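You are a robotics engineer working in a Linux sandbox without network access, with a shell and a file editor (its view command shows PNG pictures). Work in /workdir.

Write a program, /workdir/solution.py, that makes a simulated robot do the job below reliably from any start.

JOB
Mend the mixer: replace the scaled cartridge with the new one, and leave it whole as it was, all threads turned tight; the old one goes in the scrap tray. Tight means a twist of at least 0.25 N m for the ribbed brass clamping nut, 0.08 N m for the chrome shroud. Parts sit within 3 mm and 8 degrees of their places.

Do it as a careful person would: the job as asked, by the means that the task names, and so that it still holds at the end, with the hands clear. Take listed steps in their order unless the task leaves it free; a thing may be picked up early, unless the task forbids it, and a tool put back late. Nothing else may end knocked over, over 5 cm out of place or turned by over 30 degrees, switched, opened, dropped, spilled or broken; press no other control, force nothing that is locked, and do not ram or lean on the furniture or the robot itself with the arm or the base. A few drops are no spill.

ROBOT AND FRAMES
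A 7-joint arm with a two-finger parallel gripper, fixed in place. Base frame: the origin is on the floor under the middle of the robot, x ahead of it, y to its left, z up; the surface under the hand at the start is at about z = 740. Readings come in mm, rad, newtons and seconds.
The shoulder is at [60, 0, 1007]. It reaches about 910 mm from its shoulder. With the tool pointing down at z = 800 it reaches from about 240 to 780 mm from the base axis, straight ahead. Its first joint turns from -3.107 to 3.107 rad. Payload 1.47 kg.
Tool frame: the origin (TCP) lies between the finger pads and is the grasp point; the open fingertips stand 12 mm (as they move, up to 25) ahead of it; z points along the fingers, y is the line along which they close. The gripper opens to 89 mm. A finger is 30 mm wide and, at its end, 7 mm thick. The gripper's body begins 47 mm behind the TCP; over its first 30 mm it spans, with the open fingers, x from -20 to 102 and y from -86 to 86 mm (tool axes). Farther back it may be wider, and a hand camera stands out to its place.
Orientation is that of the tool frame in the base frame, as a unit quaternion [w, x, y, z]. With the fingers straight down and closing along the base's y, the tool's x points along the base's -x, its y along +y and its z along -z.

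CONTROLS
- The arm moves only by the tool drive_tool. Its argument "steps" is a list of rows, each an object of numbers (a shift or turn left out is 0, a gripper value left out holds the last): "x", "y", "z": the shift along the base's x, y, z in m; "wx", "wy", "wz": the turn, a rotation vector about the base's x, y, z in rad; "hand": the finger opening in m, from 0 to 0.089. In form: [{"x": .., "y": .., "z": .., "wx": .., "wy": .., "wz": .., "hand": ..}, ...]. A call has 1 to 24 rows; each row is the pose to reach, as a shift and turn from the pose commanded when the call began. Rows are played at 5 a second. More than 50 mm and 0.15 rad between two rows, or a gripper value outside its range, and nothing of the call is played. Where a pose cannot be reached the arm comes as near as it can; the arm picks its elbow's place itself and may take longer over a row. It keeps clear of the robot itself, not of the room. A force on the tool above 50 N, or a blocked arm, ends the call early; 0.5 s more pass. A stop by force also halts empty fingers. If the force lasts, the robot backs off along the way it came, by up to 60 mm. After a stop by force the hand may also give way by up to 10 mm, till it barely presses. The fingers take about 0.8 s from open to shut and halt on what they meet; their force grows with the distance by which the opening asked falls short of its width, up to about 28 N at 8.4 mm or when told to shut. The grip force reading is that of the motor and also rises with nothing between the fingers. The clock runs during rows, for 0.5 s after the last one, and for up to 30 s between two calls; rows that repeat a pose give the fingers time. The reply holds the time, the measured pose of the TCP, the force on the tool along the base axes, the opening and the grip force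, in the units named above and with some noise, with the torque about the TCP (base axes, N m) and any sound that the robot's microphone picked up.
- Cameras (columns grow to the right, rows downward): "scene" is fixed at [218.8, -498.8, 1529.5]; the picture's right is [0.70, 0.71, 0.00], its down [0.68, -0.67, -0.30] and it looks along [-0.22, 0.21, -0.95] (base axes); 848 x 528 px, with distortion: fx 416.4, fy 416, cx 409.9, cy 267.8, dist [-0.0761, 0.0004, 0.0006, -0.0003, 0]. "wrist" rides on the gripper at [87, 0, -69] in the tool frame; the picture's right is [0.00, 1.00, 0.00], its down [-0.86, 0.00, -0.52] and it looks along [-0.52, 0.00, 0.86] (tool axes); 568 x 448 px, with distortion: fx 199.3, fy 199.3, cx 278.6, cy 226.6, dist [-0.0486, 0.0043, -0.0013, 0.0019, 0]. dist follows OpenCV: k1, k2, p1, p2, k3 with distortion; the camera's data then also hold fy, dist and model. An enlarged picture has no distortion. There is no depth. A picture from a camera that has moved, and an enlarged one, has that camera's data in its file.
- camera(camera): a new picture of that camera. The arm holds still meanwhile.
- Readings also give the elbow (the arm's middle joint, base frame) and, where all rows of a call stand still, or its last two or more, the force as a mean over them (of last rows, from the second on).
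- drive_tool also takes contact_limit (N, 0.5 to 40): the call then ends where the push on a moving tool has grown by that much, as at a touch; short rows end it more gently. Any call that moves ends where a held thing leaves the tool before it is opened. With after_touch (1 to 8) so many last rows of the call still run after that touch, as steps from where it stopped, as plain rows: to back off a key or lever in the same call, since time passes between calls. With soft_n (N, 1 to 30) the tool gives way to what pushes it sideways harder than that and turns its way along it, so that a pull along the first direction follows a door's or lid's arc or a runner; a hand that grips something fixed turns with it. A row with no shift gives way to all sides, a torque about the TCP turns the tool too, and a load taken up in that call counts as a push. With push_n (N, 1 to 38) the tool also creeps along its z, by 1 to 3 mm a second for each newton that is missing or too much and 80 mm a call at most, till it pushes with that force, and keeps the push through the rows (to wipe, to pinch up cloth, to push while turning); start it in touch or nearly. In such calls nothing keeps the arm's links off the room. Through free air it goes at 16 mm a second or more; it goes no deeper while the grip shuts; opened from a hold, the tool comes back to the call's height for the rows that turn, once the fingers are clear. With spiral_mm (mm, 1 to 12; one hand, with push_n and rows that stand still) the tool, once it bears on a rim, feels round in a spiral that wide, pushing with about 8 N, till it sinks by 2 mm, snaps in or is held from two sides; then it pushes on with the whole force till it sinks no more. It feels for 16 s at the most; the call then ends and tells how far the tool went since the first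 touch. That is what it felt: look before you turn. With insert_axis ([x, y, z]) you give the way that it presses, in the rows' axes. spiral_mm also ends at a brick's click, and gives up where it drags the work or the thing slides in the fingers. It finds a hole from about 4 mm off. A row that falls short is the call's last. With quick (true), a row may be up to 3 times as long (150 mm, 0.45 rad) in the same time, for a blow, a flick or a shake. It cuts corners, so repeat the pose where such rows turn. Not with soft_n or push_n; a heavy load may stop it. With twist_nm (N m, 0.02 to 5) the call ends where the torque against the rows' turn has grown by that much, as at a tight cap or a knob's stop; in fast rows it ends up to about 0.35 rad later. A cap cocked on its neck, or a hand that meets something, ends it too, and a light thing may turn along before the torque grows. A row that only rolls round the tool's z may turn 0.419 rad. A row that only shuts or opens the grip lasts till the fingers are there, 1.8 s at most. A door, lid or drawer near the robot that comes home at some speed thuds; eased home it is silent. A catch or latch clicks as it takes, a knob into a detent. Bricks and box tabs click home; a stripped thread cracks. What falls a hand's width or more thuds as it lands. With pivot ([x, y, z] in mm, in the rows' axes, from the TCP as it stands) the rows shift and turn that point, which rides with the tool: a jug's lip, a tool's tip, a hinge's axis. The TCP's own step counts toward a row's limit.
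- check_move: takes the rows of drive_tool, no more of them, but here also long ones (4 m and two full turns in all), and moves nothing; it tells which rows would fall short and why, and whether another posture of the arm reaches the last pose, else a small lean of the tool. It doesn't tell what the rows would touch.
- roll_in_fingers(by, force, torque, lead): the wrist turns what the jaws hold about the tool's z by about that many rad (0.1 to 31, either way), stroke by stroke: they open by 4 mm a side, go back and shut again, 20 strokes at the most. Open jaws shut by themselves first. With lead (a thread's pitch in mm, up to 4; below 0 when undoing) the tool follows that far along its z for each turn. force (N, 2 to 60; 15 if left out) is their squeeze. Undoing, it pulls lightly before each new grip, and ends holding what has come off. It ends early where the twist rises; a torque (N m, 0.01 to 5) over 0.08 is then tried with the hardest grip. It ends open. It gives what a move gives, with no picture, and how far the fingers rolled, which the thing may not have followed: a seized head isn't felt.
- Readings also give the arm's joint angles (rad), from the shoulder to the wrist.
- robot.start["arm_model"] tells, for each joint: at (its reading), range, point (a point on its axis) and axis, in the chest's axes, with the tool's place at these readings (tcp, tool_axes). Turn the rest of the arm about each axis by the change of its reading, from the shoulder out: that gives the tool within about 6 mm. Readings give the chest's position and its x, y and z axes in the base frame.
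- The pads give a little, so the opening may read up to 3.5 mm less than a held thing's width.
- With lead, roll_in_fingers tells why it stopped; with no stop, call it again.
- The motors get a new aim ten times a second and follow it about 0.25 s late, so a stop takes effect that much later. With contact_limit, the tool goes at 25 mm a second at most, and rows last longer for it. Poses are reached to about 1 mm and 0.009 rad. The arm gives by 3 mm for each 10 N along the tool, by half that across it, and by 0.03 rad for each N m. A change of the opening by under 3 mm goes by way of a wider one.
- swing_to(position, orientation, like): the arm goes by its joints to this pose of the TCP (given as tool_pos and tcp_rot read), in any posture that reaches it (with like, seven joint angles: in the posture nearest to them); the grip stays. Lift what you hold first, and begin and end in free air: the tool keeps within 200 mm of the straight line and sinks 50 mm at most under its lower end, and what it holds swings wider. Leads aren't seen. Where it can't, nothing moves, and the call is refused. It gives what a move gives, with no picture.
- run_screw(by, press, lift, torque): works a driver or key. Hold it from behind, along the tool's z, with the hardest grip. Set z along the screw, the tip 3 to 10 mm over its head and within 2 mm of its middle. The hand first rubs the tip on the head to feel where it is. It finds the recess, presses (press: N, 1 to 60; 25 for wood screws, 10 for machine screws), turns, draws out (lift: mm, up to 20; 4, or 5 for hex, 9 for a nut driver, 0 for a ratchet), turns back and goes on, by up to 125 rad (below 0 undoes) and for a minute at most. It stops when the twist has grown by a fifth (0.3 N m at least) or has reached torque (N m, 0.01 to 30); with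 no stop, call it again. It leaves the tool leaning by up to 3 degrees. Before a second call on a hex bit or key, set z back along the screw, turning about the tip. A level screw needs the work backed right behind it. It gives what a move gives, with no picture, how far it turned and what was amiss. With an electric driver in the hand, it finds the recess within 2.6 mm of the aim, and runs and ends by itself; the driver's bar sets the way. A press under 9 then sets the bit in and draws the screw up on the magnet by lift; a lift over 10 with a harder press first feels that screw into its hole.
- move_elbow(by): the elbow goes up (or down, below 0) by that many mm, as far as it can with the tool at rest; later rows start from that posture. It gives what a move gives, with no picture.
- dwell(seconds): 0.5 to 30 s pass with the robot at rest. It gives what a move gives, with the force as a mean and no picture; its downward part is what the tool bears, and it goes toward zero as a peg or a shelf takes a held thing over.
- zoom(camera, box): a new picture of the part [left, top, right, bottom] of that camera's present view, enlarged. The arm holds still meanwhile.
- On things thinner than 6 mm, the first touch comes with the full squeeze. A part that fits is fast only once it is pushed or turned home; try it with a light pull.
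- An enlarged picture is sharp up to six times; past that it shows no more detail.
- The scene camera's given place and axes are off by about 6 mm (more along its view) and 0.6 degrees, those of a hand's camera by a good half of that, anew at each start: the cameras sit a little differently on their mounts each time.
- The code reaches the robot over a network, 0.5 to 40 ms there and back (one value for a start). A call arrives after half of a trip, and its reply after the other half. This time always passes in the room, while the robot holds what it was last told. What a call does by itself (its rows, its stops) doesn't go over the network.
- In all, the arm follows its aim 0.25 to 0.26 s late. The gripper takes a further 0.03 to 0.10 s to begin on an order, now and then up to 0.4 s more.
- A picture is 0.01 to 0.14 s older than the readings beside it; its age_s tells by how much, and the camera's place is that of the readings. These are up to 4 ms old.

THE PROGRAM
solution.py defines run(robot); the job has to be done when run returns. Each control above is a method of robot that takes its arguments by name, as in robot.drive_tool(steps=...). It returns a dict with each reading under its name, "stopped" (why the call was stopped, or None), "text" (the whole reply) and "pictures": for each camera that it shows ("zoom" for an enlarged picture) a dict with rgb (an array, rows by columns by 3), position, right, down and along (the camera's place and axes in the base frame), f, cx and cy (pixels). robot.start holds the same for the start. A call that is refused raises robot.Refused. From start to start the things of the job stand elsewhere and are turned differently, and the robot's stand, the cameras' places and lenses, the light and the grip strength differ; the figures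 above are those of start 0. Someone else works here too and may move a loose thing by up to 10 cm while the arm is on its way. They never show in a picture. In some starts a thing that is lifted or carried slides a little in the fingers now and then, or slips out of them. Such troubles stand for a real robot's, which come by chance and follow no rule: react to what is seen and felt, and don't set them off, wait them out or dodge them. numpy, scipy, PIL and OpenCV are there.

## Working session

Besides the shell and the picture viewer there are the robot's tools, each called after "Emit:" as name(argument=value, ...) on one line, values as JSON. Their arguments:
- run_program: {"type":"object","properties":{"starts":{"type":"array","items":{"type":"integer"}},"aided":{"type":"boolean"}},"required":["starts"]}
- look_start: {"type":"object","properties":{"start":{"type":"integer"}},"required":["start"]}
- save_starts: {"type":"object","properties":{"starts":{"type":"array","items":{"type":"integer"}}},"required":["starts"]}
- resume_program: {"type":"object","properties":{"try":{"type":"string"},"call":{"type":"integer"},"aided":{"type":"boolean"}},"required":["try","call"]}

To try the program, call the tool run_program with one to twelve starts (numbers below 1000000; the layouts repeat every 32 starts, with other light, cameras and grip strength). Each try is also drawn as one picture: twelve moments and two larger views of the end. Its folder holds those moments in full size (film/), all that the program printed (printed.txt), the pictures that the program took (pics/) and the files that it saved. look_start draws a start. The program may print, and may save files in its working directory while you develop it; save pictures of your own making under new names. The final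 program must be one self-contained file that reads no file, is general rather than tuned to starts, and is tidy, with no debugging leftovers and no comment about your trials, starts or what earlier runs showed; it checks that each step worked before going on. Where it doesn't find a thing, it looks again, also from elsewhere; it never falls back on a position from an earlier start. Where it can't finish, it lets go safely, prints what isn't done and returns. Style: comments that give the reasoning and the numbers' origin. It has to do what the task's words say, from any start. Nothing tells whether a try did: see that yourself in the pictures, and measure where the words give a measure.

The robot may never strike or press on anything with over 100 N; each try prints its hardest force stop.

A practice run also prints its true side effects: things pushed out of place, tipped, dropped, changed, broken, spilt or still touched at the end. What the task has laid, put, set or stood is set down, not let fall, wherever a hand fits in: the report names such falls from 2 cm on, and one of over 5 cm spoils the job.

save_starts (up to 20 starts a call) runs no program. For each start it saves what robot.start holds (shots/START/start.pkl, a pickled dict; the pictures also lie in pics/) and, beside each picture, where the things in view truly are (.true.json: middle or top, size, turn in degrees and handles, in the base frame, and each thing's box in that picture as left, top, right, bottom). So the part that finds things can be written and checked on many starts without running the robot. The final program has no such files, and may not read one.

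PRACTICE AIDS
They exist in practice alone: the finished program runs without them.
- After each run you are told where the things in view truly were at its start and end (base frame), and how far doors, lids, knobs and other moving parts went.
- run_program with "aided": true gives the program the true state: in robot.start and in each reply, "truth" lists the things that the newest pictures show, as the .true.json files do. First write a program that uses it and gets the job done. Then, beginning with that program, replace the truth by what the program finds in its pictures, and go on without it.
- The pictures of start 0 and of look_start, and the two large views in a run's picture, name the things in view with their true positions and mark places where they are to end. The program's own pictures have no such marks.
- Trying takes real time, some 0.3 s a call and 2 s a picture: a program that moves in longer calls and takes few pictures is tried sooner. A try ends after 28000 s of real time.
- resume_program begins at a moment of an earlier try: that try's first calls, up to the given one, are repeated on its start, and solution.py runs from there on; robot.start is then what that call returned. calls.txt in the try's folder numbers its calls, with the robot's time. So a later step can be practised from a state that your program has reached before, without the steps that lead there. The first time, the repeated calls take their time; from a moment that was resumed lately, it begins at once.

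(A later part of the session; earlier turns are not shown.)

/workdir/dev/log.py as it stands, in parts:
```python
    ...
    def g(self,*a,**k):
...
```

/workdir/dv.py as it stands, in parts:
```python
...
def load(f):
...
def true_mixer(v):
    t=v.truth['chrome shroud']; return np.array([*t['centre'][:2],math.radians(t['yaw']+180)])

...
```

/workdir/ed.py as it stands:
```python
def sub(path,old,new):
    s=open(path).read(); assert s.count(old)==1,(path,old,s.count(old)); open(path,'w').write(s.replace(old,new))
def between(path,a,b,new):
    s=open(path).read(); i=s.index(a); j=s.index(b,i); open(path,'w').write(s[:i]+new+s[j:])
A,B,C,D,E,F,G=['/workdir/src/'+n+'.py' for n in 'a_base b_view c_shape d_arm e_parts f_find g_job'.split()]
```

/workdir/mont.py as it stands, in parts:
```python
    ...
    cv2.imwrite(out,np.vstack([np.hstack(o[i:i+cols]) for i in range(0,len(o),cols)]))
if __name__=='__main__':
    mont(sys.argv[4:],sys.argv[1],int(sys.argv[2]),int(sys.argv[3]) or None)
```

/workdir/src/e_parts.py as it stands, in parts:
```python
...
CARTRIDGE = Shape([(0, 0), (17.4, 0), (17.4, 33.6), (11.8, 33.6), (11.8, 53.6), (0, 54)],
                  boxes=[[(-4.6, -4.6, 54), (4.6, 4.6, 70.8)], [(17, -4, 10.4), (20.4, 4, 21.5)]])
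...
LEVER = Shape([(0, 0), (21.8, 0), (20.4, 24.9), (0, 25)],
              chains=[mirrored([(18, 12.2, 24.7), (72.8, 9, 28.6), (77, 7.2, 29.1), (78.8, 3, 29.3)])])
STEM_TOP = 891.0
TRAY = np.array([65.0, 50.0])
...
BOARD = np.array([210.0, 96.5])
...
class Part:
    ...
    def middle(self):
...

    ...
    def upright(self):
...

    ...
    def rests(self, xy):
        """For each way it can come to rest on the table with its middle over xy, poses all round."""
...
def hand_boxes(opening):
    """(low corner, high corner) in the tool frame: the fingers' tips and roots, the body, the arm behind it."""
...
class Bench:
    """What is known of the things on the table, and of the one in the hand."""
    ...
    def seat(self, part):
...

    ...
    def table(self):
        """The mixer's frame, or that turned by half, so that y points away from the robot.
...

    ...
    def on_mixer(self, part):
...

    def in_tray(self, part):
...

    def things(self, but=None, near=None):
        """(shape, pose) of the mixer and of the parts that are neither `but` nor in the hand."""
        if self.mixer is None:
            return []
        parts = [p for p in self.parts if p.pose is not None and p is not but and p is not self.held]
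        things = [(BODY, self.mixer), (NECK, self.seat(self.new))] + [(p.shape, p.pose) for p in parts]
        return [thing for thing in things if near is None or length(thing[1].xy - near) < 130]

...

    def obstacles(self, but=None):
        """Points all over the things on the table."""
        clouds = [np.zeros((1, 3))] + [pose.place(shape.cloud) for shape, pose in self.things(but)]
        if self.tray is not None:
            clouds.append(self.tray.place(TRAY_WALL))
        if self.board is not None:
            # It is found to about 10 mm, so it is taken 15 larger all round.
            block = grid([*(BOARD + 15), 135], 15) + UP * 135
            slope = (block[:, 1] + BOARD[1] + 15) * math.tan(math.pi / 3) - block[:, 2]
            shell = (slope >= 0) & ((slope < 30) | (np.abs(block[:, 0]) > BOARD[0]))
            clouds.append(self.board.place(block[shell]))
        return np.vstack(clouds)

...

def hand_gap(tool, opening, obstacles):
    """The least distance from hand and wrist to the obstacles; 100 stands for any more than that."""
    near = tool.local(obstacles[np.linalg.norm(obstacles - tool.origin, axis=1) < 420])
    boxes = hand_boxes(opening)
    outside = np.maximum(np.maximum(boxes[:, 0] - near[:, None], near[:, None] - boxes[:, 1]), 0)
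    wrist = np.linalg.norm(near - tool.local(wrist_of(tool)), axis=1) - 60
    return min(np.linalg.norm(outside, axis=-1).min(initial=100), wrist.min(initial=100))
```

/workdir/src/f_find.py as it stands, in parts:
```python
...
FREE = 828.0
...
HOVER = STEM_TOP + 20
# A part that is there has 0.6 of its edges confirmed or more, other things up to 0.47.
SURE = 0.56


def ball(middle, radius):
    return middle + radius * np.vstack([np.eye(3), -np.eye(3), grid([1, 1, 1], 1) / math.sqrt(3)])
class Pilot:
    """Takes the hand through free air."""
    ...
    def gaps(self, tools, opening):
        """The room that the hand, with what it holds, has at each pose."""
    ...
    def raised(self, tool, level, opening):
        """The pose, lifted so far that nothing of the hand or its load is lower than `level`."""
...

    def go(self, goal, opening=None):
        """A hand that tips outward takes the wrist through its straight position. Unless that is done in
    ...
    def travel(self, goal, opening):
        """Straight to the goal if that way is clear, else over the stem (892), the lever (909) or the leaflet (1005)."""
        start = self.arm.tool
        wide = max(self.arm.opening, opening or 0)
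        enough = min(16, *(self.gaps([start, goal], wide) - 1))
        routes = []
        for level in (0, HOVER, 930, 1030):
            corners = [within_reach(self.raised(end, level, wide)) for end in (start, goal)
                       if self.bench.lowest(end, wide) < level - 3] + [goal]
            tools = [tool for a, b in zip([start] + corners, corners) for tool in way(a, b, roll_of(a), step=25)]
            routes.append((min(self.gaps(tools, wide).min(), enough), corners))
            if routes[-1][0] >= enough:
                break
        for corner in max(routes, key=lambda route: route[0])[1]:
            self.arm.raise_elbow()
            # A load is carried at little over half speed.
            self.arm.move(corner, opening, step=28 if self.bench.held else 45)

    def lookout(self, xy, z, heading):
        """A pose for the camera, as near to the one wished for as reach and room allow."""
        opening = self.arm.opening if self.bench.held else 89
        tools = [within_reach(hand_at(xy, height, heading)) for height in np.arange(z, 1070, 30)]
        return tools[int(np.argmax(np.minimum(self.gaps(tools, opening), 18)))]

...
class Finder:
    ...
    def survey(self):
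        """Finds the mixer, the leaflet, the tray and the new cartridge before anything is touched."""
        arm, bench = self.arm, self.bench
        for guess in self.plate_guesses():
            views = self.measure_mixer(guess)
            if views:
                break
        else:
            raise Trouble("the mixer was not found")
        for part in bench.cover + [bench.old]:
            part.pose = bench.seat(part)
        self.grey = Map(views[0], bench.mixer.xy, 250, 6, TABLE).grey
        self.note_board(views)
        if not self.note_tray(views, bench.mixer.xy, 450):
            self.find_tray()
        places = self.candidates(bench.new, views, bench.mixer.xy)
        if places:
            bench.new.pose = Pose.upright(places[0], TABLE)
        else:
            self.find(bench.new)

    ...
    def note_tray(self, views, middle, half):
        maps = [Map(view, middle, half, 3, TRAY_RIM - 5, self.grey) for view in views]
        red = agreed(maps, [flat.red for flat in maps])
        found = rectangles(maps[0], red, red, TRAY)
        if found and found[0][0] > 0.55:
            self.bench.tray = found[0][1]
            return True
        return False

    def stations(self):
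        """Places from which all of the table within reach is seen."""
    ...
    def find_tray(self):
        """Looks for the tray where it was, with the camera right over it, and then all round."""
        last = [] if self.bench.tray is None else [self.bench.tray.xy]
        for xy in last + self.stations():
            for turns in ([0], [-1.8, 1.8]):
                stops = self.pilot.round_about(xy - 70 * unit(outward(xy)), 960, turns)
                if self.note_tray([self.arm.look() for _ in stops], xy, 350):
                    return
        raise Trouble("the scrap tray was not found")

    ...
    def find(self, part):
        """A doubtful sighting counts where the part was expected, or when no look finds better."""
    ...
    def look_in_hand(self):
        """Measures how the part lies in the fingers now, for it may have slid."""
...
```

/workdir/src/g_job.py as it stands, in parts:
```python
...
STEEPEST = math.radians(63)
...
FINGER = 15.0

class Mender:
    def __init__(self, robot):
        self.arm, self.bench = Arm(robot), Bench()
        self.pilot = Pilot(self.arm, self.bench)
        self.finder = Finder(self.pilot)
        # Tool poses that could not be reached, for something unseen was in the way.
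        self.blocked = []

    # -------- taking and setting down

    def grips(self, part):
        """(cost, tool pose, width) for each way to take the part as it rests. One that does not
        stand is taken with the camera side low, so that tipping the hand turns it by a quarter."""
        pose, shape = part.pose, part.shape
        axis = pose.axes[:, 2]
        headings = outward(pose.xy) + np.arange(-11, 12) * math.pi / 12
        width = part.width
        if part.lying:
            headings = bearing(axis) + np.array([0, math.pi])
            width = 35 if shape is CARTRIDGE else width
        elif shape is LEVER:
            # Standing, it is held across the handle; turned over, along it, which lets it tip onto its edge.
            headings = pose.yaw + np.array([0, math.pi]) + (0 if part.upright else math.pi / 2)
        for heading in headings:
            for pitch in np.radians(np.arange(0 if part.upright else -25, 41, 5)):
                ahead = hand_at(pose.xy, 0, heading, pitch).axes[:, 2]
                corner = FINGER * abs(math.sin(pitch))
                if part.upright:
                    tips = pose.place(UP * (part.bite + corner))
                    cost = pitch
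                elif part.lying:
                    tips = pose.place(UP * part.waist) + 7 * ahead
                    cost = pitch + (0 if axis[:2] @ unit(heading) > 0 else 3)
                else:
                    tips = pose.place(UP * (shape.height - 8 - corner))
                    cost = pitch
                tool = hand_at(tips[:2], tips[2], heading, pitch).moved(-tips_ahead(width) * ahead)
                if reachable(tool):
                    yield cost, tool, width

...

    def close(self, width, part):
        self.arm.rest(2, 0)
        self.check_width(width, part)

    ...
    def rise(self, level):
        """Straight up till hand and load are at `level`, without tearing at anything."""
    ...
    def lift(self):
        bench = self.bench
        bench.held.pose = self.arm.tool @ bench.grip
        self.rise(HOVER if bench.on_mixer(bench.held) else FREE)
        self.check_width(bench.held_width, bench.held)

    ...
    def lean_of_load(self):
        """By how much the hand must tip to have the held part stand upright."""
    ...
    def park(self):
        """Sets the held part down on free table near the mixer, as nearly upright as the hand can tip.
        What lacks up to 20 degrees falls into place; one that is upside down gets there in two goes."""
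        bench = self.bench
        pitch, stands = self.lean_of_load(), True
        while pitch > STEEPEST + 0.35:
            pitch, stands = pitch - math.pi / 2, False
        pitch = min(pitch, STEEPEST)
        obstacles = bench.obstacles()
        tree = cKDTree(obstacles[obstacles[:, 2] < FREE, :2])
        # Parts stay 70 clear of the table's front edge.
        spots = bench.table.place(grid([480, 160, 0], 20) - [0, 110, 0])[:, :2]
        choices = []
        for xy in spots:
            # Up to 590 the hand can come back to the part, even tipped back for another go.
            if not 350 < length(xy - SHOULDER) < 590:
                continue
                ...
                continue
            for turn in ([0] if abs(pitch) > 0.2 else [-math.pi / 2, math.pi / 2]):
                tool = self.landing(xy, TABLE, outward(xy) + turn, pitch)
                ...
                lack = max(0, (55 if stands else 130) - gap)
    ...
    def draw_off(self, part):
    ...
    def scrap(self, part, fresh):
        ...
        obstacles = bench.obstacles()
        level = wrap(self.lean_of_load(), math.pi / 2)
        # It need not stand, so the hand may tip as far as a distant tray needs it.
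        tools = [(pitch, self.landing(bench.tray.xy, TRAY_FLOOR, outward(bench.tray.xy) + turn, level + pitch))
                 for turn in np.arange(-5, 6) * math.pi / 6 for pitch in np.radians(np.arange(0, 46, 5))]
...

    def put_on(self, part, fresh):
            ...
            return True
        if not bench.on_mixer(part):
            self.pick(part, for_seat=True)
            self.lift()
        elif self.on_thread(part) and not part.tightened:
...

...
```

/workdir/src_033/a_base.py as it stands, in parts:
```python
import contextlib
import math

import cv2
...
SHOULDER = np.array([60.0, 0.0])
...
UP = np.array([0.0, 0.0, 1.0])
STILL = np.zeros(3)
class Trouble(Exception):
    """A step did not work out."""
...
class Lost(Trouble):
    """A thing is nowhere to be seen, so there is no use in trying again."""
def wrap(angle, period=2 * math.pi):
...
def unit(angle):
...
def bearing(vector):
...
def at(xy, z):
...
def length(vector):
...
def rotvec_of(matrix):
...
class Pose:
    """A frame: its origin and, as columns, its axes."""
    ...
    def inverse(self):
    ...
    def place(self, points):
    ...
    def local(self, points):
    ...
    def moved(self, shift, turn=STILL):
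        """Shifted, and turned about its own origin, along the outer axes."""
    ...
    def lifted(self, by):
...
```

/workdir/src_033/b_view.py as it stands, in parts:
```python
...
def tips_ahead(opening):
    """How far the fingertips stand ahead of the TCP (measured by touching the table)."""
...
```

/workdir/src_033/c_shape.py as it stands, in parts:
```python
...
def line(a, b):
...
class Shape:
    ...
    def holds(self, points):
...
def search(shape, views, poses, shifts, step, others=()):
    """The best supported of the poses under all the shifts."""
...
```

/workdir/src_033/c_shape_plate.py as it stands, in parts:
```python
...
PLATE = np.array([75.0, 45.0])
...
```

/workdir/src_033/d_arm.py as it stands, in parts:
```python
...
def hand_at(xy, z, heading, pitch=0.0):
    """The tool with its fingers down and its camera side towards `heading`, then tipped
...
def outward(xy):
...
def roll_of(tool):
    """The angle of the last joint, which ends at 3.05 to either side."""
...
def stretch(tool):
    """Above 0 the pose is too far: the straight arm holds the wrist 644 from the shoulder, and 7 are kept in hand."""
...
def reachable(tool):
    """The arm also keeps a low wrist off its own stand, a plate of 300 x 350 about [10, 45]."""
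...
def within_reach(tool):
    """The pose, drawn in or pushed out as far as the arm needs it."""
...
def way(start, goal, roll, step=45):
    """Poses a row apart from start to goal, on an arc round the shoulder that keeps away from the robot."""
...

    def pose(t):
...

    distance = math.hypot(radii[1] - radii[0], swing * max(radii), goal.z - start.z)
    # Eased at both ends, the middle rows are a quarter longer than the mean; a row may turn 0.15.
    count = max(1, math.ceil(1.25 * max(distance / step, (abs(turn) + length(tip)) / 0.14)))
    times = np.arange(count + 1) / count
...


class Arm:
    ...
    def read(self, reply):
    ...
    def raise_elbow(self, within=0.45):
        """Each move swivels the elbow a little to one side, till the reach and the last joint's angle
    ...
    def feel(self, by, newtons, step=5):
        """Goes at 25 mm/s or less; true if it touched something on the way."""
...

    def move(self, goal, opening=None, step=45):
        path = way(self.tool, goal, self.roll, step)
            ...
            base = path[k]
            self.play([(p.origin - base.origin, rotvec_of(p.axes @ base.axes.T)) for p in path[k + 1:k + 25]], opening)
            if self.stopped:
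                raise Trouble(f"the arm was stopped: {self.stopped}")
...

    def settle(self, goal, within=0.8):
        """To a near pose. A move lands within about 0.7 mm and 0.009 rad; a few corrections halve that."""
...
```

```bash
cd /workdir && cat > mc.py <<'EOF'
from dv import *
import re, pickle, time
def layouts():
    if os.path.exists('data/layouts.pkl'): return pickle.load(open('data/layouts.pkl','rb'))
    L={}
    for f in sorted(glob.glob('data/*/meta.jsonl')+glob.glob('runs/*/meta.jsonl')):
        s=int(re.search(r'start(\d+)',f).group(1))%32; T={}
        for l in list(open(f))[:14]:
            for t in json.loads(l).get('truth') or []: T.setdefault(t['name'],t)
        if all(k in T for k in('chrome shroud','scrap tray','new cartridge')) and (s not in L or 'leaflet' in T): L[s]=T
    pickle.dump(L,open('data/layouts.pkl','wb')); return L
class FakeArm:
    roll=0.0; opening=50.0; joints=np.zeros(7)
def world(T):
    m=Mender.__new__(Mender); m.arm=FakeArm(); m.bench=b=Bench(); m.blocked=[]; m.pilot=Pilot(m.arm,b)
    t=T['chrome shroud']; b.mixer=Pose.upright(t['centre'][:2],740,math.radians(t['yaw']+180))
    t=T['scrap tray']; b.tray=Pose.upright(t['centre'][:2],740,math.radians(t['yaw']))
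    t=T.get('leaflet')
    if t:
        y=math.radians(t['yaw']); y+=math.pi*(math.cos(y-b.table.yaw)<0); b.board=Pose.upright(t['centre'][:2],740,y)
    for p in b.cover+[b.old]: p.pose=b.seat(p)
    t=T['new cartridge']; b.new.pose=Pose.upright(t['centre'][:2],740,math.radians(t['yaw']-90))
    return m
def take(m,part,tool,width):
    b=m.bench; b.held,b.grip,b.held_width=part,tool.inverse()@part.pose,width; m.arm.opening=width; m.arm.roll=roll_of(tool)
def put(m,tool):
    b=m.bench; b.held.pose=tool@b.grip; b.held=None; m.arm.roll=roll_of(tool)
if __name__=='__main__':
    L=layouts(); print(sorted(L),[s for s in L if 'leaflet' not in L[s]])
    out={}
    for s,T in sorted(L.items()):
        m=world(T); b=m.bench; m.set_down=lambda tool:put(m,tool)
        for p in b.cover:
            c=min(((c+0.02*abs(roll_of(t)-m.arm.roll),t,w) for c,t,w,*_ in m.grips(p)),key=lambda c:c[0]); take(m,p,c[1],c[2]); m.park()
        out[s]={p.name:(p.pose.origin,p.pose.axes) for p in b.cover}
        print(s,[np.round(b.table.local(p.pose.origin)[:2]).astype(int).tolist() for p in b.cover+[b.new]],'tray',np.round(b.table.local(b.tray.origin)[:2]),'robot',np.round(b.table.local(at(SHOULDER,0))[:2]),flush=True)
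    pickle.dump(out,open('data/parked.pkl','wb'))
EOF
time python3 mc.py
```

```text
[0, 1, 2, 3, 4, 5, 6, 7, 8, 9, 10, 11, 12, 13, 14, 15, 16, 17, 18, 19, 20, 21, 22, 23, 24, 25, 26, 27, 28, 29, 30, 31] [18, 7, 0, 8, 9, 17, 27, 22, 25]
0 [[0, -150], [-140, -110], [-140, -210], [-240, -150], [-60, -270], [180, 34]] tray [210. -98.] robot [ 190. -515.]
1 [[0, -150], [140, -110], [-160, -90], [80, -210], [-160, -190], [98, 31]] tray [251.  29.] robot [  42. -622.]
2 [[0, -150], [120, -130], [-120, -110], [80, -230], [160, 50], [76, 91]] tray [293.  20.] robot [ 290. -515.]
3 [[0, -150], [100, -210], [240, -70], [-120, -250], [20, -270], [181, -150]] tray [180.  57.] robot [ 400. -505.]
4 [[0, -150], [100, -130], [-140, -150], [-200, -70], [-80, -230], [-3, 65]] tray [246. -79.] robot [-192. -573.]
5 [[-20, -190], [160, -70], [80, -210], [180, -190], [260, -130], [39, -113]] tray [241.  38.] robot [ 450. -505.]
6 [[-80, -170], [100, -170], [20, -230], [280, 30], [100, -270], [-1, -112]] tray [205. -79.] robot [ 350. -555.]
7 [[0, -150], [-120, -110], [100, -150], [20, -250], [-140, -210], [-24, 110]] tray [182. -37.] robot [ 250. -555.]
8 [[0, -150], [120, -130], [-140, -110], [220, -50], [-140, -210], [141, 10]] tray [270. 132.] robot [ 107. -573.]
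9 [[0, -150], [160, 10], [-140, -190], [80, -230], [240, -50], [159, -157]] tray [289.  99.] robot [ 350. -505.]
10 [[0, -150], [160, 10], [-120, -110], [100, -190], [-160, -190], [133, -94]] tray [ 57. 146.] robot [ 250. -555.]
11 [[0, -150], [-120, -130], [160, 10], [100, -190], [-140, -230], [165, -115]] tray [289.  55.] robot [ 300. -505.]
12 [[0, -150], [120, -130], [-140, -190], [80, -230], [220, -150], [213, -28]] tray [260.  86.] robot [ 340. -515.]
13 [[0, -150], [120, -130], [-160, -150], [80, -230], [220, -110], [137, 31]] tray [267.  36.] robot [ 190. -615.]
14 [[0, -150], [120, -170], [40, -250], [220, -110], [-120, -250], [133, -68]] tray [242.  80.] robot [ 400. -505.]
15 [[0, -150], [100, -190], [-140, -170], [0, -270], [-100, -270], [132, 91]] tray [211. -57.] robot [ 257. -573.]
16 [[0, -150], [160, 50], [-120, -110], [100, -190], [-160, -190], [117, -78]] tray [303. -30.] robot [ 240. -515.]
17 [[0, -150], [120, -150], [200, -50], [-160, -190], [220, -150], [106, -37]] tray [233.  81.] robot [ 300. -555.]
18 [[0, -150], [120, -130], [-120, -110], [220, -70], [-160, -190], [142, 0]] tray [204. 133.] robot [ 240. -515.]
19 [[80, -130], [-80, -170], [180, -90], [100, -230], [0, -270], [-42, -73]] tray [170.  70.] robot [ 350. -555.]
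20 [[0, -150], [-120, -130], [180, -70], [120, -170], [40, -250], [84, -65]] tray [185.  83.] robot [ 290. -515.]
21 [[80, -130], [0, -210], [-120, -190], [240, -70], [160, -10], [-52, -114]] tray [259. 101.] robot [ 350. -505.]
22 [[-120, -110], [160, 50], [-40, -190], [40, -250], [240, -10], [9, -108]] tray [ 128. -119.] robot [ 290. -515.]
23 [[0, -150], [100, -210], [-140, -190], [0, -270], [-100, -270], [19, 108]] tray [177. -83.] robot [ 307. -573.]
24 [[-60, -150], [140, -110], [0, -270], [240, -150], [120, -270], [41, -188]] tray [282.  -8.] robot [ 350. -555.]
25 [[0, -150], [120, -130], [80, -230], [-160, -190], [0, -270], [135, 11]] tray [265. -21.] robot [ 250. -605.]
26 [[0, -150], [120, -170], [40, -250], [-120, -250], [140, -270], [-16, 154]] tray [216. -55.] robot [ 400. -505.]
27 [[-100, -130], [140, -110], [80, -190], [-20, -210], [240, -50], [-7, -106]] tray [147.  89.] robot [ 300. -555.]
28 [[-20, -150], [160, -70], [20, -250], [180, -190], [260, -70], [76, -162]] tray [199.  69.] robot [ 390. -565.]
29 [[0, -150], [160, -10], [120, -110], [100, -210], [260, -10], [239, -130]] tray [266. 141.] robot [ 450. -505.]
30 [[0, -150], [100, -130], [80, -230], [200, -190], [-120, -250], [198, -90]] tray [262.  80.] robot [ 400. -505.]
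31 [[0, -150], [120, -130], [-120, -110], [200, -30], [-160, -190], [105, -10]] tray [295.  96.] robot [ 300. -505.]
real	3m51.460s
user	3m14.645s
sys	0m36.579s
```

```bash
cd /workdir && cat > mc2.py <<'EOF'
from mc import *
import random
def cases(n,seed=0):
    L=layouts(); P=pickle.load(open('data/parked.pkl','rb')); rnd=random.Random(seed); rs=np.random.RandomState(seed); k=0
    while k<n:
        s=rnd.randrange(32); m=world(L[s]); b=m.bench
        i=rnd.choice([0,0,1,1,2,2,3,3,4,4,5,6]); part=b.parts[i]
        for p in b.cover[:min(i,5)]: p.pose=Pose(*P[s][p.name])
        # assembly phase half the time: new cartridge in, old in tray
        home=P[s][part.name][0][:2] if i<5 else b.tray.xy if i==5 else b.new.pose.xy
        if i==6 or (i<5 and rnd.random()<0.5): b.old.pose=Pose.upright(b.tray.xy,744); 
        if b.old.pose.z<800 and i<5: b.new.pose=b.seat(b.new)
        t=rnd.uniform(0.4,1.1); xy=b.mixer.xy+t*(home-b.mixer.xy)+rs.randn(2)*45
        part.pose=None; ways=list(part.rests(xy))
        w=ways[0] if part.thin and rnd.random()<0.9 else rnd.choice(ways)
        part.pose=pose=rnd.choice(w)
        if np.all(np.abs(b.mixer.local(at(xy,0))[:2])<PLATE): part.pose=pose=pose.lifted(5)
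        if np.all(np.abs(b.tray.local(at(xy,0))[:2])<TRAY): part.pose=pose=pose.lifted(4)
        ob=b.obstacles(but=part); ob=ob[ob[:,2]>747]
        cl=pose.place(part.shape.cloud)
        if cKDTree(ob).query(cl)[0].min()<3 or length(xy-b.mixer.xy)<35 or any(q is not part and length(q.middle[:2]-xy)<q.shape.radius+10 for q in b.parts): continue
        if b.board and np.all(np.abs(b.board.local(at(xy,0))[:2])<BOARD+20): continue
        if part is b.old and b.in_tray(part): continue
        k+=1; yield s,m,part
def best(m,part,obstacles):
    r=[(min(hand_gap(tool,min(w+16,89),obstacles),12),-cost) for cost,tool,w in m.grips(part)]
    return max(r,default=(-1,0))
if __name__=='__main__':
    bad=0;fixed=0;N=300
    for s,m,part in cases(N):
        b=m.bench; g=best(m,part,b.obstacles(but=part))
        if g[0]<2.5:
            bad+=1; alt=[]
            for q in b.parts:
                if q is part or b.on_mixer(q) or length(q.middle[:2]-part.middle[:2])>160: continue
                keep=q.pose; q.pose=None; alt.append((round(best(m,part,b.obstacles(but=part))[0],1),q.name)); q.pose=keep
            a=max(alt,default=(0,None)); fixed+=a[0]>=2.5
            print(s,part.name,'up' if part.upright else 'lying' if part.lying else 'over',np.round(b.mixer.local(part.middle)),'tray',np.round(b.tray.local(part.middle)[:2]),np.round(g,1),a,flush=True)
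    print(bad,fixed,N)
EOF
time python3 mc2.py
```

```text
24 clamping nut lying [-240.   82.   24.] tray [-27. -81.] [0.  0.4] (np.float64(0.0), 'shroud')
18 shroud lying [-16.  64.  27.] tray [-95. 256.] [1.4 0.3] (np.float64(1.4), 'new cartridge')
15 lever over [77. 71. 15.] tray [-262.  123.] [0.  0.4] (0, None)
11 lever up [-53.  87.  15.] tray [-262.  -85.] [ 0. -0.] (np.float64(3.9), 'new cartridge')
28 lever lying [-29.  51.  22.] tray [174. 114.] [0.  0.4] (0, None)
21 stop ring lying [123.   3.  17.] tray [-394.   33.] [0.  0.1] (0, None)
28 scaled cartridge lying [-94.  22.  17.] tray [108.  88.] [0.  0.4] (np.float64(0.0), 'shroud')
16 stop ring lying [87. 73. 17.] tray [-344.  188.] [0.  0.4] (np.float64(0.0), 'lever')
7 slip washer up [ 53. 149.   3.] tray [ 29. 258.] [ 0. -0.] (12, 'lever')
11 clamping nut lying [-40. 110.  24.] tray [-279. -105.] [0.  0.4] (12, 'lever')
8 slip washer up [58.  1.  8.] tray [-321. -150.] [ 0. -0.] (np.float64(0.0), 'stop ring')
2 lever lying [22. 92. 22.] tray [-304. -139.] [0.  0.4] (0, None)
11 slip washer up [ 33. 146.   3.] tray [-359. -124.] [ 1.6 -0.3] (12, 'lever')
20 new cartridge lying [-50.  11.  22.] tray [ -73. -148.] [0.  0.4] (np.float64(0.0), 'stop ring')
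2 slip washer up [-48. -65.   3.] tray [-248.   24.] [ 0. -0.] (np.float64(5.7), 'new cartridge')
30 lever lying [-11.  82.  22.] tray [-299.    1.] [0.  0.4] (0, None)
9 stop ring up [ 43. 157.   4.] tray [-173. -382.] [ 0. -0.] (12, 'lever')
10 lever up [-73.  92.  15.] tray [ 79. 226.] [ 0. -0.] (12, 'new cartridge')
24 clamping nut lying [-170.   48.   24.] tray [-102.  -60.] [ 0.  -2.6] (np.float64(0.0), 'shroud')
2 stop ring lying [ 25. 115.  17.] tray [-305. -162.] [0.  0.4] (np.float64(7.0), 'lever')
5 lever lying [ 8. 83. 22.] tray [-126. -247.] [ 0.  -2.7] (0, None)
16 lever up [-43.  34.  20.] tray [-215.  145.] [ 1.  -0.7] (np.float64(1.0), 'new cartridge')
22 lever lying [-52.  58.  22.] tray [15. 96.] [0.  0.4] (np.float64(0.0), 'scaled cartridge')
2 lever over [ 39. -48.  15.] tray [-333.   -1.] [0.  0.4] (np.float64(0.0), 'new cartridge')
27 lever over [72. 58. 15.] tray [ 150. -216.] [ 0.9 -0.7] (12, 'new cartridge')
13 stop ring up [ 39. 132.   4.] tray [-325. -129.] [ 0.3 -0.1] (12, 'lever')
0 lever lying [95. 22. 22.] tray [  38. -312.] [ 0.8 -2.6] (0, None)
27 10 300
real	2m13.945s
user	1m38.482s
sys	0m35.480s
```

```bash
cd /workdir && rm -rf src_035 && cp -r src src_035 && cat > e1.py <<'EOF'
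from ed import *
# signed gap
between(E,'def hand_gap(','\n\n\n' if False else '    wrist = np.linalg.norm(near','''def hand_gap(tool, opening, obstacles):
    """The least distance from hand and wrist to the obstacles, below 0 for one inside; 100 stands for any more."""
    near = tool.local(obstacles[np.linalg.norm(obstacles - tool.origin, axis=1) < 420])
    boxes = hand_boxes(opening)
    beyond = np.maximum(boxes[:, 0] - near[:, None], near[:, None] - boxes[:, 1])
    hand = np.linalg.norm(np.maximum(beyond, 0), axis=-1) + np.minimum(beyond.max(-1), 0)
''')
sub(E,'min(np.linalg.norm(outside, axis=-1).min(initial=100), wrist.min(initial=100))','min(hand.min(initial=100), wrist.min(initial=100))')
sub(E,'''    def things(self, but=None, near=None):
        """(shape, pose) of the mixer and of the parts that are neither `but` nor in the hand."""''','''    def things(self, but=(), near=None):
        """(shape, pose) of the mixer and of the parts that are neither in `but` nor in the hand."""''')
sub(E,'p is not but and p is not self.held','p not in but and p is not self.held')
sub(E,'def obstacles(self, but=None)','def obstacles(self, but=())')
s=open(F).read().replace('but=part','but=[part]'); open(F,'w').write(s)
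# gentle travel
sub(D,'''    # Eased at both ends, the middle rows are a quarter longer than the mean; a row may turn 0.15.
    count = max(1, math.ceil(1.25 * max(distance / step, (abs(turn) + length(tip)) / 0.14)))''','''    # Eased at both ends, the middle rows are a quarter longer than the mean. A row may turn 0.15; short ones turn less.
    count = max(1, math.ceil(1.25 * max(distance / step, (abs(turn) + length(tip)) / min(0.14, step / 170))))''')
sub(D,'def move(self, goal, opening=None, step=45):','def move(self, goal, opening=None, step=45, **options):')
sub(D,'''            self.play([(p.origin - base.origin, rotvec_of(p.axes @ base.axes.T)) for p in path[k + 1:k + 25]], opening)
''','''            rows = [(pose.origin - base.origin, rotvec_of(pose.axes @ base.axes.T)) for pose in path[k + 1:k + 25]]
            self.play(rows, opening, **options)
''')
between(F,'        for corner in max(routes','    def lookout(','''        room, corners = max(routes, key=lambda route: route[0])
        # A load is carried at little over half speed; where the way is tight, the hand feels its way.
        pace = {"step": 6, "contact_limit": 6} if room < TIGHT else {"step": 28 if self.bench.held else 45}
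        for corner in corners:
            self.arm.raise_elbow()
            self.arm.move(corner, opening, **pace)

    def way_out(self, level):
        """The shift, low over the table, after which hand and load can rise to `level`: none, unless the spout overhangs."""
        low, opening = self.arm.tool.lifted(8), self.arm.opening

        def room(shift):
            aside = low.moved(shift)
            tools = way(low, aside, 0, step=12) + way(aside, self.raised(aside, level, opening), 0, step=12)
            return min(self.gaps(tools, opening).min(), TIGHT) if reachable(aside) else -100

        if room(STILL) > min(self.gaps([low], opening)[0], TIGHT) - 1:
            return STILL
        return max((at(far * unit(self.bench.mixer.yaw + k * math.pi / 4), 0) + 8 * UP
                    for far in (0, 50, 110) for k in range(8)), key=lambda shift: room(shift - 8 * UP))

''')
sub(F,'''SURE = 0.56
''','''SURE = 0.56
# With less room than this the hand may touch, for shapes and places are known no better.
TIGHT = 3.0
''')
between(G,'    def grips(self, part):','    def close(self, width, part):','''    def holds(self, part):
        """(heading, width, whether tipping the hand can then turn it up) for each line to close on the part."""
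        pose, shape = part.pose, part.shape
        if part.lying:
            along, width = bearing(pose.axes[:, 2]), 35 if shape is CARTRIDGE else part.width
            ends = shape.height if shape is LEVER else 2 * shape.middle[2]
            return [(along + k * math.pi / 2, ends if k % 2 else width, k == 0) for k in range(4)]
        if shape is not LEVER:
            return [(outward(pose.xy) + k * math.pi / 12, part.width, True) for k in range(-11, 12)]
        # Standing, it is held across the handle; turned over, along it, which lets it tip onto its edge.
        return [(pose.yaw + k * math.pi / 2, part.width, part.upright or k % 2 == 1)
                for k in ((0, 2) if part.upright else range(4))]

    def grips(self, part):
        """Each way to take the part as it rests. One that does not stand is best taken with the camera side
        low, so that tipping the hand turns it by a quarter; failing that, it is just fetched into the open."""
        pose, shape = part.pose, part.shape
        for heading, width, turns_up in self.holds(part):
            # Tipped back by more than 25 degrees, the hand's body would touch the table.
            for pitch in np.radians(np.arange(-25, 41, 5)):
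                side, closing, ahead = hand_at(pose.xy, 0, heading, pitch).axes.T
                corner = FINGER * abs(math.sin(pitch))
                if part.upright:
                    # Only near their lower corner do tipped pads reach down to a thin part.
                    tips = pose.place(UP * (part.bite + corner)) + at(unit(heading), 0) * 7 * np.sign(pitch) * part.thin
                elif not part.lying:
                    tips = pose.place(UP * (shape.height - 8 - corner))
                elif abs(closing @ pose.axes[:, 2]) < 0.7:
                    tips = pose.place(UP * part.waist) + 7 * ahead
                else:
                    # End to end, the pads bear on the upper rim of a hollow part.
                    tips = pose.place(UP * width / 2) + (7 if shape in (CARTRIDGE, LEVER) else 16 - shape.radius) * ahead
                if part.upright or not turns_up:
                    cost = abs(pitch) * (8 if part.thin and part.upright else 1) + 3 * (not turns_up)
                else:
                    cost = pitch
                tool = hand_at(tips[:2], tips[2], heading, pitch).moved(-tips_ahead(width) * ahead)
                if reachable(tool):
                    for play, more in ((16, 0), (8, 1)):
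                        yield Grip(cost + more, tool, width, min(width + play, 89), pitch, turns_up)

    def best_grip(self, part, for_seat=False, without=()):
        """The grip that leaves the hand room and, if so wished, lets it go on to the part's seat."""
        bench, best = self.bench, None
        obstacles = bench.obstacles(but=[part, *without])
        if bench.on_mixer(part):
            obstacles = obstacles[np.linalg.norm(obstacles[:, :2] - bench.mixer.xy, axis=1) > 45]
        for grip in sorted(self.grips(part), key=lambda grip: grip.cost):
            if best and grip.cost > best.cost:
                break
            tool = grip.tool
            grip.gap = min(hand_gap(tool.moved(-back * tool.axes[:, 2]), grip.spread, obstacles) for back in (0, 30, 60))
            grip.cost += 0.1 * max(0, 12 - grip.gap) + 1.5 * max(0, 2 * TIGHT - grip.gap)
            grip.cost += 0.02 * abs(roll_of(tool) - self.arm.roll)
            # Where the fingers have met something before, they had better close along another line.
            grip.cost += sum(2 * (tool.axes[:, 1] @ other.axes[:, 1]) ** 2
                             for other in self.blocked if length(tool.origin - other.origin) < 15)
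            if for_seat and not reachable(bench.seat(part) @ part.pose.inverse() @ tool):
                grip.cost += 1
            if best is None or grip.cost < best.cost:
                best = grip
        if best is None:
            raise Lost(f"the {part.name} is out of reach")
        return best

    def make_room(self, part):
        """Sets a loose neighbour aside if it keeps the fingers from the part."""
        bench, grip = self.bench, self.best_grip(part)
        if grip.gap > TIGHT and grip.cost < 5:
            return
        gains = [(grip.cost - self.best_grip(part, without=[other]).cost, other) for other in bench.parts
                 if other is not part and other.pose and not bench.on_mixer(other)
                 and length(other.pose.xy - part.pose.xy) < 180]
        gain, other = max(gains, key=lambda gain: gain[0], default=(0, None))
        if gain > 2:
            self.finder.find(other)
            self.pick(other)
            self.lift()
            self.finder.look_in_hand()
            self.park()
            self.finder.find(part)

    def pick(self, part, for_seat=False):
        arm, bench = self.arm, self.bench
        self.taken = grip = self.best_grip(part, for_seat)
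        top = max(part.pose.place(part.shape.cloud)[:, 2].max(), STEM_TOP if bench.on_mixer(part) else 0)
        above = self.backed_off(grip.tool, max(top + 8, FREE), grip.spread, along_fingers=True)
        self.pilot.go(above, grip.spread)
        arm.settle(above, 2)
        if arm.feel(grip.tool.origin - arm.tool.origin, 5):
            self.blocked.append(grip.tool)
            raise Trouble(f"the fingers met something on their way to the {part.name}")
        arm.settle(grip.tool)
        self.close(grip.width, part)
        bench.held, bench.grip, bench.held_width = part, arm.tool.inverse() @ part.pose, grip.width

    def backed_off(self, tool, level, opening, along_fingers=False):
        """The pose above `tool` at which hand and load are at `level`; a far one is drawn in along the fingers."""
        above = self.pilot.raised(tool, level, opening)
        if along_fingers or stretch(above) > 0:
            above = tool.moved(tool.axes[:, 2] * (above.z - tool.z) / tool.axes[2, 2])
        return within_reach(above)

''')
sub(G,'''class Mender:
''','''@dataclasses.dataclass
class Grip:
    """A way to take a part: the fingers come `spread` wide, with `gap` to other things, and close to `width`."""
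    cost: float
    tool: Pose
    width: float
    spread: float
    pitch: float
    turns_up: bool
    gap: float = 0.0


class Mender:
''')
sub(G,'''        self.blocked = []
''','''        self.blocked = []
        # The grip with which the last part was taken.
        self.taken = None
''')
sub(A,'import contextlib\n','import contextlib\nimport dataclasses\n')
sub(G,'''        self.rise(HOVER if bench.on_mixer(bench.held) else FREE)
''','''        if bench.on_mixer(bench.held):
            self.rise(HOVER)
        else:
            self.arm.feel(self.pilot.way_out(FREE), 8)
            self.rise(FREE)
''')
sub(G,'''        pitch, stands = self.lean_of_load(), True
        while pitch > STEEPEST + 0.35:
            pitch, stands = pitch - math.pi / 2, False
        pitch = min(pitch, STEEPEST)
''','''        pitch, stands = self.lean_of_load(), True
        while pitch > STEEPEST + 0.35:
            pitch, stands = pitch - math.pi / 2, False
        pitch, turns = min(pitch, STEEPEST), [0] if abs(pitch) > 0.2 else [-math.pi / 2, math.pi / 2]
        if not self.taken.turns_up:
            # It is laid down as it lay, at a slant to the arm, from where it can be taken from either end.
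            pitch, stands, turns = self.taken.pitch, False, [-0.8, 0.8]
''')
sub(G,'for turn in ([0] if abs(pitch) > 0.2 else [-math.pi / 2, math.pi / 2]):','for turn in turns:')
sub(G,'        level = wrap(self.lean_of_load(), math.pi / 2)\n','')
sub(G,'level + pitch))','self.taken.pitch + pitch))')
sub(G,'''                return True
        self.draw_off(part)
        self.finder.find_tray()''','''                return True
            self.make_room(part)
        self.draw_off(part)
        self.finder.find_tray()''')
sub(G,'''        if not bench.on_mixer(part):
            self.pick(part, for_seat=True)''','''        if not bench.on_mixer(part):
            self.make_room(part)
            self.pick(part, for_seat=True)''')
EOF
python3 e1.py && sed -i 's/but=part/but=[part]/g' mc2.py && python3 - <<'EOF'
s=open('/workdir/mc2.py').read()
s=s[:s.index('def best(')]+'''
if __name__=='__main__':
    bad=0;fixed=0;N=300;kinds={}
    for s,m,part in cases(N):
        b=m.bench; t0=time.time(); g=m.best_grip(part); note=''
        if not(g.gap>TIGHT and g.cost<5):
            gains=[(g.cost-(h:=m.best_grip(part,without=[q])).cost,q.name,h) for q in b.parts if q is not part and not b.on_mixer(q) and length(q.pose.xy-part.pose.xy)<180]
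            a=max(gains,key=lambda x:x[0],default=(0,None,None))
            if a[0]>2: note=f'move {a[1]} (own gap {m.best_grip(next(q for q in b.parts if q.name==a[1])).gap:.0f})'; g=a[2]; fixed+=1
        take(m,part,g.tool,g.width); m.arm.tool=g.tool; w=m.pilot.way_out(FREE)
        bad+=g.gap<1
        if g.gap<TIGHT or note or not g.turns_up or length(w)>0 or (part.upright and abs(g.pitch)>0):
            print(s,part.name,'up' if part.upright else 'lying' if part.lying else 'over',np.round(b.mixer.local(part.middle)),f'gap {g.gap:.1f} cost {g.cost:.1f} pitch {math.degrees(g.pitch):.0f} w {g.width:.0f}+{g.spread-g.width:.0f}','' if g.turns_up else 'FETCH',note,np.round(w) if length(w) else '',f'{time.time()-t0:.1f}s','BAD' if g.gap<1 else '',flush=True)
    print(bad,fixed,N)
'''
open('/workdir/mc2.py','w').write(s)
EOF
sed -i 's/c=min(((c+0.02\*abs(roll_of(t)-m.arm.roll),t,w) for c,t,w,\*_ in m.grips(p)),key=lambda c:c\[0\]); take(m,p,c\[1\],c\[2\])/m.taken=c=m.best_grip(p); take(m,p,c.tool,c.width)/' mc.py; time python3 mc2.py
```

```text
24 clamping nut lying [-240.   82.   24.] gap 10.8 cost 3.1 pitch 0 w 33+16 FETCH   0.6s 
18 shroud lying [-16.  64.  27.] gap 16.2 cost 3.2 pitch -10 w 55+16 FETCH   0.5s 
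9 stop ring up [56. 43.  8.] gap 5.7 cost 4.6 pitch -25 w 33+16    4.9s 
31 stop ring up [90. 49.  4.] gap 6.1 cost 4.8 pitch 30 w 33+16   [ 0. 50.  8.] 8.5s 
17 clamping nut over [ 47. 201.  16.] gap 11.8 cost -0.4 pitch -25 w 47+16   [-50.   0.   8.] 1.5s 
15 lever over [77. 71. 15.] gap 15.8 cost 3.2 pitch -10 w 43+16 FETCH   1.0s 
10 stop ring up [40. 66.  4.] gap 7.4 cost 3.3 pitch -20 w 33+16    4.8s 
11 lever up [-53.  87.  15.] gap 7.8 cost 1.7 pitch -15 w 43+8  move new cartridge (own gap 18)  2.0s 
28 lever lying [-29.  51.  22.] gap 2.6 cost 9.5 pitch -25 w 25+16 FETCH   1.4s 
0 lever lying [-14.  95.  22.] gap 20.4 cost 3.7 pitch 40 w 43+16 FETCH   0.6s 
22 lever up [ 81. 109.  15.] gap 11.2 cost 0.3 pitch -10 w 43+16    0.2s 
21 stop ring lying [123.   3.  17.] gap 3.0 cost 9.1 pitch 40 w 7+16 FETCH  [ 0. 50.  8.] 2.9s 
28 scaled cartridge lying [-94.  22.  17.] gap 9.4 cost 3.5 pitch 10 w 71+16 FETCH   0.8s 
14 lever lying [ 30. 190.  22.] gap 35.0 cost 3.0 pitch 0 w 43+16 FETCH   0.1s 
2 lever up [-67.  84.  15.] gap 13.3 cost 0.4 pitch 25 w 43+16    0.2s 
16 stop ring lying [87. 73. 17.] gap 15.9 cost 3.0 pitch 0 w 7+16 FETCH   0.6s 
16 lever up [-50.  75.  15.] gap 11.2 cost 0.7 pitch 35 w 43+16    0.4s 
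0 stop ring up [57. 35.  8.] gap 1.8 cost 13.0 pitch 40 w 33+16   [-35.  35.   8.] 20.3s 
22 lever up [114.  88.  15.] gap 12.1 cost 0.4 pitch 20 w 43+16    0.1s 
26 lever lying [14. 96. 22.] gap 20.6 cost 3.0 pitch 0 w 25+16 FETCH   0.4s 
7 slip washer up [ 53. 149.   3.] gap 14.5 cost 0.0 pitch 0 w 34+16  move lever (own gap 13)  23.9s 
11 clamping nut lying [-40. 110.  24.] gap 11.2 cost 3.2 pitch -5 w 33+16 FETCH   0.6s 
15 shroud lying [-112.  252.   27.] gap 54.9 cost 3.0 pitch 0 w 54+16 FETCH   0.1s 
8 slip washer up [58.  1.  8.] gap -1.4 cost 13.1 pitch -5 w 34+16    18.1s BAD
19 slip washer up [-125.  254.    3.] gap 8.6 cost 1.0 pitch -5 w 34+16   [-78. -78.   8.] 2.8s 
2 lever lying [22. 92. 22.] gap 16.9 cost 3.0 pitch 0 w 25+16 FETCH   0.5s 
6 shroud lying [-53. 184.  27.] gap 49.8 cost 3.0 pitch 0 w 54+16 FETCH   0.1s 
11 slip washer up [ 33. 146.   3.] gap 17.8 cost 0.0 pitch 0 w 34+16  move lever (own gap 8)  20.8s 
20 new cartridge lying [-50.  11.  22.] gap 13.4 cost 3.2 pitch -10 w 71+16 FETCH   0.7s 
31 scaled cartridge up [-185.  -12.   35.] gap 12.9 cost 0.2 pitch -10 w 24+16    1.5s 
0 shroud up [68. 57. 27.] gap 13.1 cost 0.2 pitch -10 w 54+16    1.2s 
2 slip washer up [-48. -65.   3.] gap 6.2 cost 3.4 pitch -20 w 34+16  move new cartridge (own gap 25)  12.9s 
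8 slip washer up [ 69. 164.   3.] gap 12.1 cost 0.0 pitch 0 w 34+16   [  0. 110.   8.] 1.6s 
30 lever lying [-11.  82.  22.] gap 13.1 cost 3.1 pitch -5 w 25+16 FETCH   0.6s 
9 stop ring up [ 43. 157.   4.] gap 19.7 cost 0.0 pitch 0 w 33+16  move lever (own gap 12)  4.6s 
10 lever up [-73.  92.  15.] gap 17.8 cost 0.4 pitch 25 w 43+16  move new cartridge (own gap 16)  0.8s 
24 clamping nut lying [-170.   48.   24.] gap 12.4 cost 3.1 pitch -5 w 33+16 FETCH   0.2s 
29 stop ring up [-52.  37.   8.] gap 8.0 cost 3.2 pitch -20 w 33+16  move shroud (own gap 21)  20.6s 
1 clamping nut up [-55.  58.  16.] gap 8.5 cost 0.5 pitch -5 w 47+16    3.2s 
2 stop ring lying [ 25. 115.  17.] gap 6.0 cost 0.8 pitch 10 w 33+16  move lever (own gap -2)  3.5s 
22 slip washer up [-70.  17.   8.] gap 4.1 cost 5.1 pitch -10 w 34+16    15.8s 
2 stop ring up [90. 53.  4.] gap 6.5 cost 3.4 pitch -20 w 33+16    4.6s 
5 lever lying [ 8. 83. 22.] gap 15.5 cost 3.4 pitch -20 w 25+16 FETCH   0.4s 
20 lever lying [-35.  68.  22.] gap 12.2 cost 3.3 pitch -15 w 43+16 FETCH   0.7s 
12 lever lying [-47. 103.  22.] gap 14.1 cost 3.4 pitch 20 w 25+16 FETCH   0.7s 
16 shroud up [-62. -25.  32.] gap 13.8 cost 0.2 pitch -10 w 54+16    1.4s 
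16 lever up [-43.  34.  20.] gap 1.0 cost 9.3 pitch 40 w 43+16    0.8s 
22 lever lying [-52.  58.  22.] gap 2.7 cost 9.2 pitch -20 w 25+16 FETCH move scaled cartridge (own gap 21)  2.0s 
21 lever lying [-37.  55.  22.] gap 11.1 cost 3.4 pitch -15 w 25+16 FETCH  [-78.  78.   8.] 2.4s 
24 slip washer up [-15. 104.   3.] gap 9.9 cost 1.0 pitch 5 w 34+16    1.1s 
2 lever over [ 39. -48.  15.] gap 0.4 cost 13.7 pitch -10 w 43+8 FETCH   2.3s BAD
23 slip washer up [ 24. 205.   3.] gap 7.9 cost 1.1 pitch -5 w 34+16    1.2s 
16 stop ring up [50. 49.  4.] gap 2.2 cost 10.2 pitch -25 w 33+16    22.7s 
15 stop ring up [ 53. 136.   4.] gap 8.8 cost 1.0 pitch 5 w 33+16    1.3s 
27 lever over [72. 58. 15.] gap 9.5 cost -0.1 pitch -25 w 43+16  move new cartridge (own gap 24)  1.5s 
12 stop ring up [ 60. 212.   4.] gap 13.8 cost 0.0 pitch 0 w 33+16   [50. -0.  8.] 1.7s 
27 slip washer up [-72.   2.   8.] gap 8.4 cost 2.5 pitch -15 w 34+16    2.9s 
7 stop ring up [-80.  69.   4.] gap 6.7 cost 3.4 pitch -20 w 33+16    3.6s 
19 slip washer up [-12.  93.   3.] gap 9.9 cost 2.4 pitch -15 w 34+16    2.7s 
30 shroud lying [-60. 185.  27.] gap 38.6 cost 3.0 pitch 0 w 54+16 FETCH   0.1s 
22 slip washer up [-108.  -11.    3.] gap 7.7 cost 4.0 pitch 25 w 34+16    4.3s 
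6 clamping nut up [-85.  -9.  16.] gap 11.2 cost 0.4 pitch -15 w 47+16    2.4s 
26 clamping nut up [ 67. 170.  16.] gap 11.8 cost 0.2 pitch -10 w 47+16    1.3s 
28 lever lying [-21. 166.  22.] gap 13.1 cost 3.0 pitch 0 w 43+16 FETCH   0.1s 
13 stop ring up [ 39. 132.   4.] gap 22.6 cost 0.0 pitch 0 w 33+16  move lever (own gap 11)  13.8s 
26 slip washer up [-161.   96.    3.] gap 6.6 cost 0.6 pitch 0 w 34+16  move shroud (own gap 25)  15.8s 
0 lever lying [95. 22. 22.] gap 0.8 cost 12.4 pitch -25 w 43+16 FETCH  [35. 35.  8.] 2.2s BAD
31 clamping nut up [-90.  56.  16.] gap 9.8 cost 0.4 pitch -10 w 47+16    3.1s 
3 12 300
real	6m0.446s
user	4m42.822s
sys	1m17.338s
```

```bash
cd /workdir && cat > e1.py <<'EOF'
from ed import *
sub(G,'''                if part.upright or not turns_up:
                    cost = abs(pitch) * (8 if part.thin and part.upright else 1) + 3 * (not turns_up)
                else:
                    cost = pitch
''','''                if part.upright:
                    cost = 0.7 * (pitch != 0) + abs(pitch) * (7 if part.thin else 1)
                else:
                    cost = pitch if turns_up else 3 + abs(pitch)
''')
between(F,'    def way_out(self','    def lookout(','''    def way_out(self, level):
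        """The shifts after which hand and load can rise to `level`: none, unless something overhangs them."""
        low, opening = self.arm.tool.lifted(8), self.arm.opening

        def room(shift):
            aside = low.moved(shift)
            tools = way(low, aside, 0, step=12) + way(aside, self.raised(aside, level, opening), 0, step=12)
            return min(self.gaps(tools, opening).min(), TIGHT) if reachable(aside) else -100

        if room(STILL) > min(self.gaps([low], opening)[0], TIGHT) - 1.5:
            return []
        shifts = [at(far * unit(self.bench.mixer.yaw + k * math.pi / 4), 0) for far in (25, 50, 110) for k in range(8)]
        return [8 * UP, max(shifts, key=room)]

''')
sub(G,'''        if bench.on_mixer(bench.held):
            self.rise(HOVER)
        else:
            self.arm.feel(self.pilot.way_out(FREE), 8)
            self.rise(FREE)
''','''        on_mixer = bench.on_mixer(bench.held)
        for shift in [] if on_mixer else self.pilot.way_out(FREE):
            self.arm.feel(shift, 8)
        self.rise(HOVER if on_mixer else FREE)
''')
sub(G,'''        gains = [(grip.cost - self.best_grip(part, without=[other]).cost, other) for other in bench.parts
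                 if other is not part and other.pose and not bench.on_mixer(other)
                 and length(other.pose.xy - part.pose.xy) < 180]
''','''        loose = [other for other in bench.parts if other is not part and other.pose and not bench.on_mixer(other)]
        gains = [(grip.cost - self.best_grip(part, without=[other]).cost, other) for other in loose
                 if length(other.pose.xy - part.pose.xy) < 180 and self.best_grip(other).gap > 1]
''')
EOF
python3 e1.py && cat > mc3.py <<'EOF'
from mc import *
L=layouts(); P=pickle.load(open('data/parked.pkl','rb'))
for s,T in sorted(L.items()):
    m=world(T); b=m.bench; o=[]
    def show(p,fs):
        t0=time.time(); g=m.best_grip(p,fs); take(m,p,g.tool,g.width); m.arm.tool=g.tool; w=[] if b.on_mixer(p) else m.pilot.way_out(FREE); b.held=None
        if g.pitch or g.gap<10 or g.cost>0.9 or w: o.append(f'{p.name}: p{math.degrees(g.pitch):.0f} gap {g.gap:.0f} cost {g.cost:.1f} +{g.spread-g.width:.0f} {w} {time.time()-t0:.0f}s')
    for p in b.cover: show(p,False); p.pose=Pose(*P[s][p.name])
    show(b.old,False); b.old.pose=Pose.upright(b.tray.xy,744)
    for p in [b.new]+b.cover[::-1]: show(p,True); p.pose=b.seat(p)
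    print(s,o,flush=True)
EOF
time python3 mc3.py
```

```text
0 []
1 []
2 []
3 []
4 ['new cartridge: p0 gap 6 cost 0.6 +16 [] 0s']
5 []
6 []
7 ['new cartridge: p5 gap 20 cost 0.8 +16 [] 0s']
8 []
9 []
10 []
11 []
12 []
13 []
14 []
15 []
16 []
17 []
18 []
19 []
20 []
21 []
22 []
23 ['new cartridge: p10 gap 22 cost 0.9 +16 [] 0s']
24 []
25 []
26 ['new cartridge: p20 gap 17 cost 2.1 +16 [] 1s']
27 []
28 []
29 []
30 []
31 []
real	1m46.149s
user	1m31.338s
sys	0m14.696s
```

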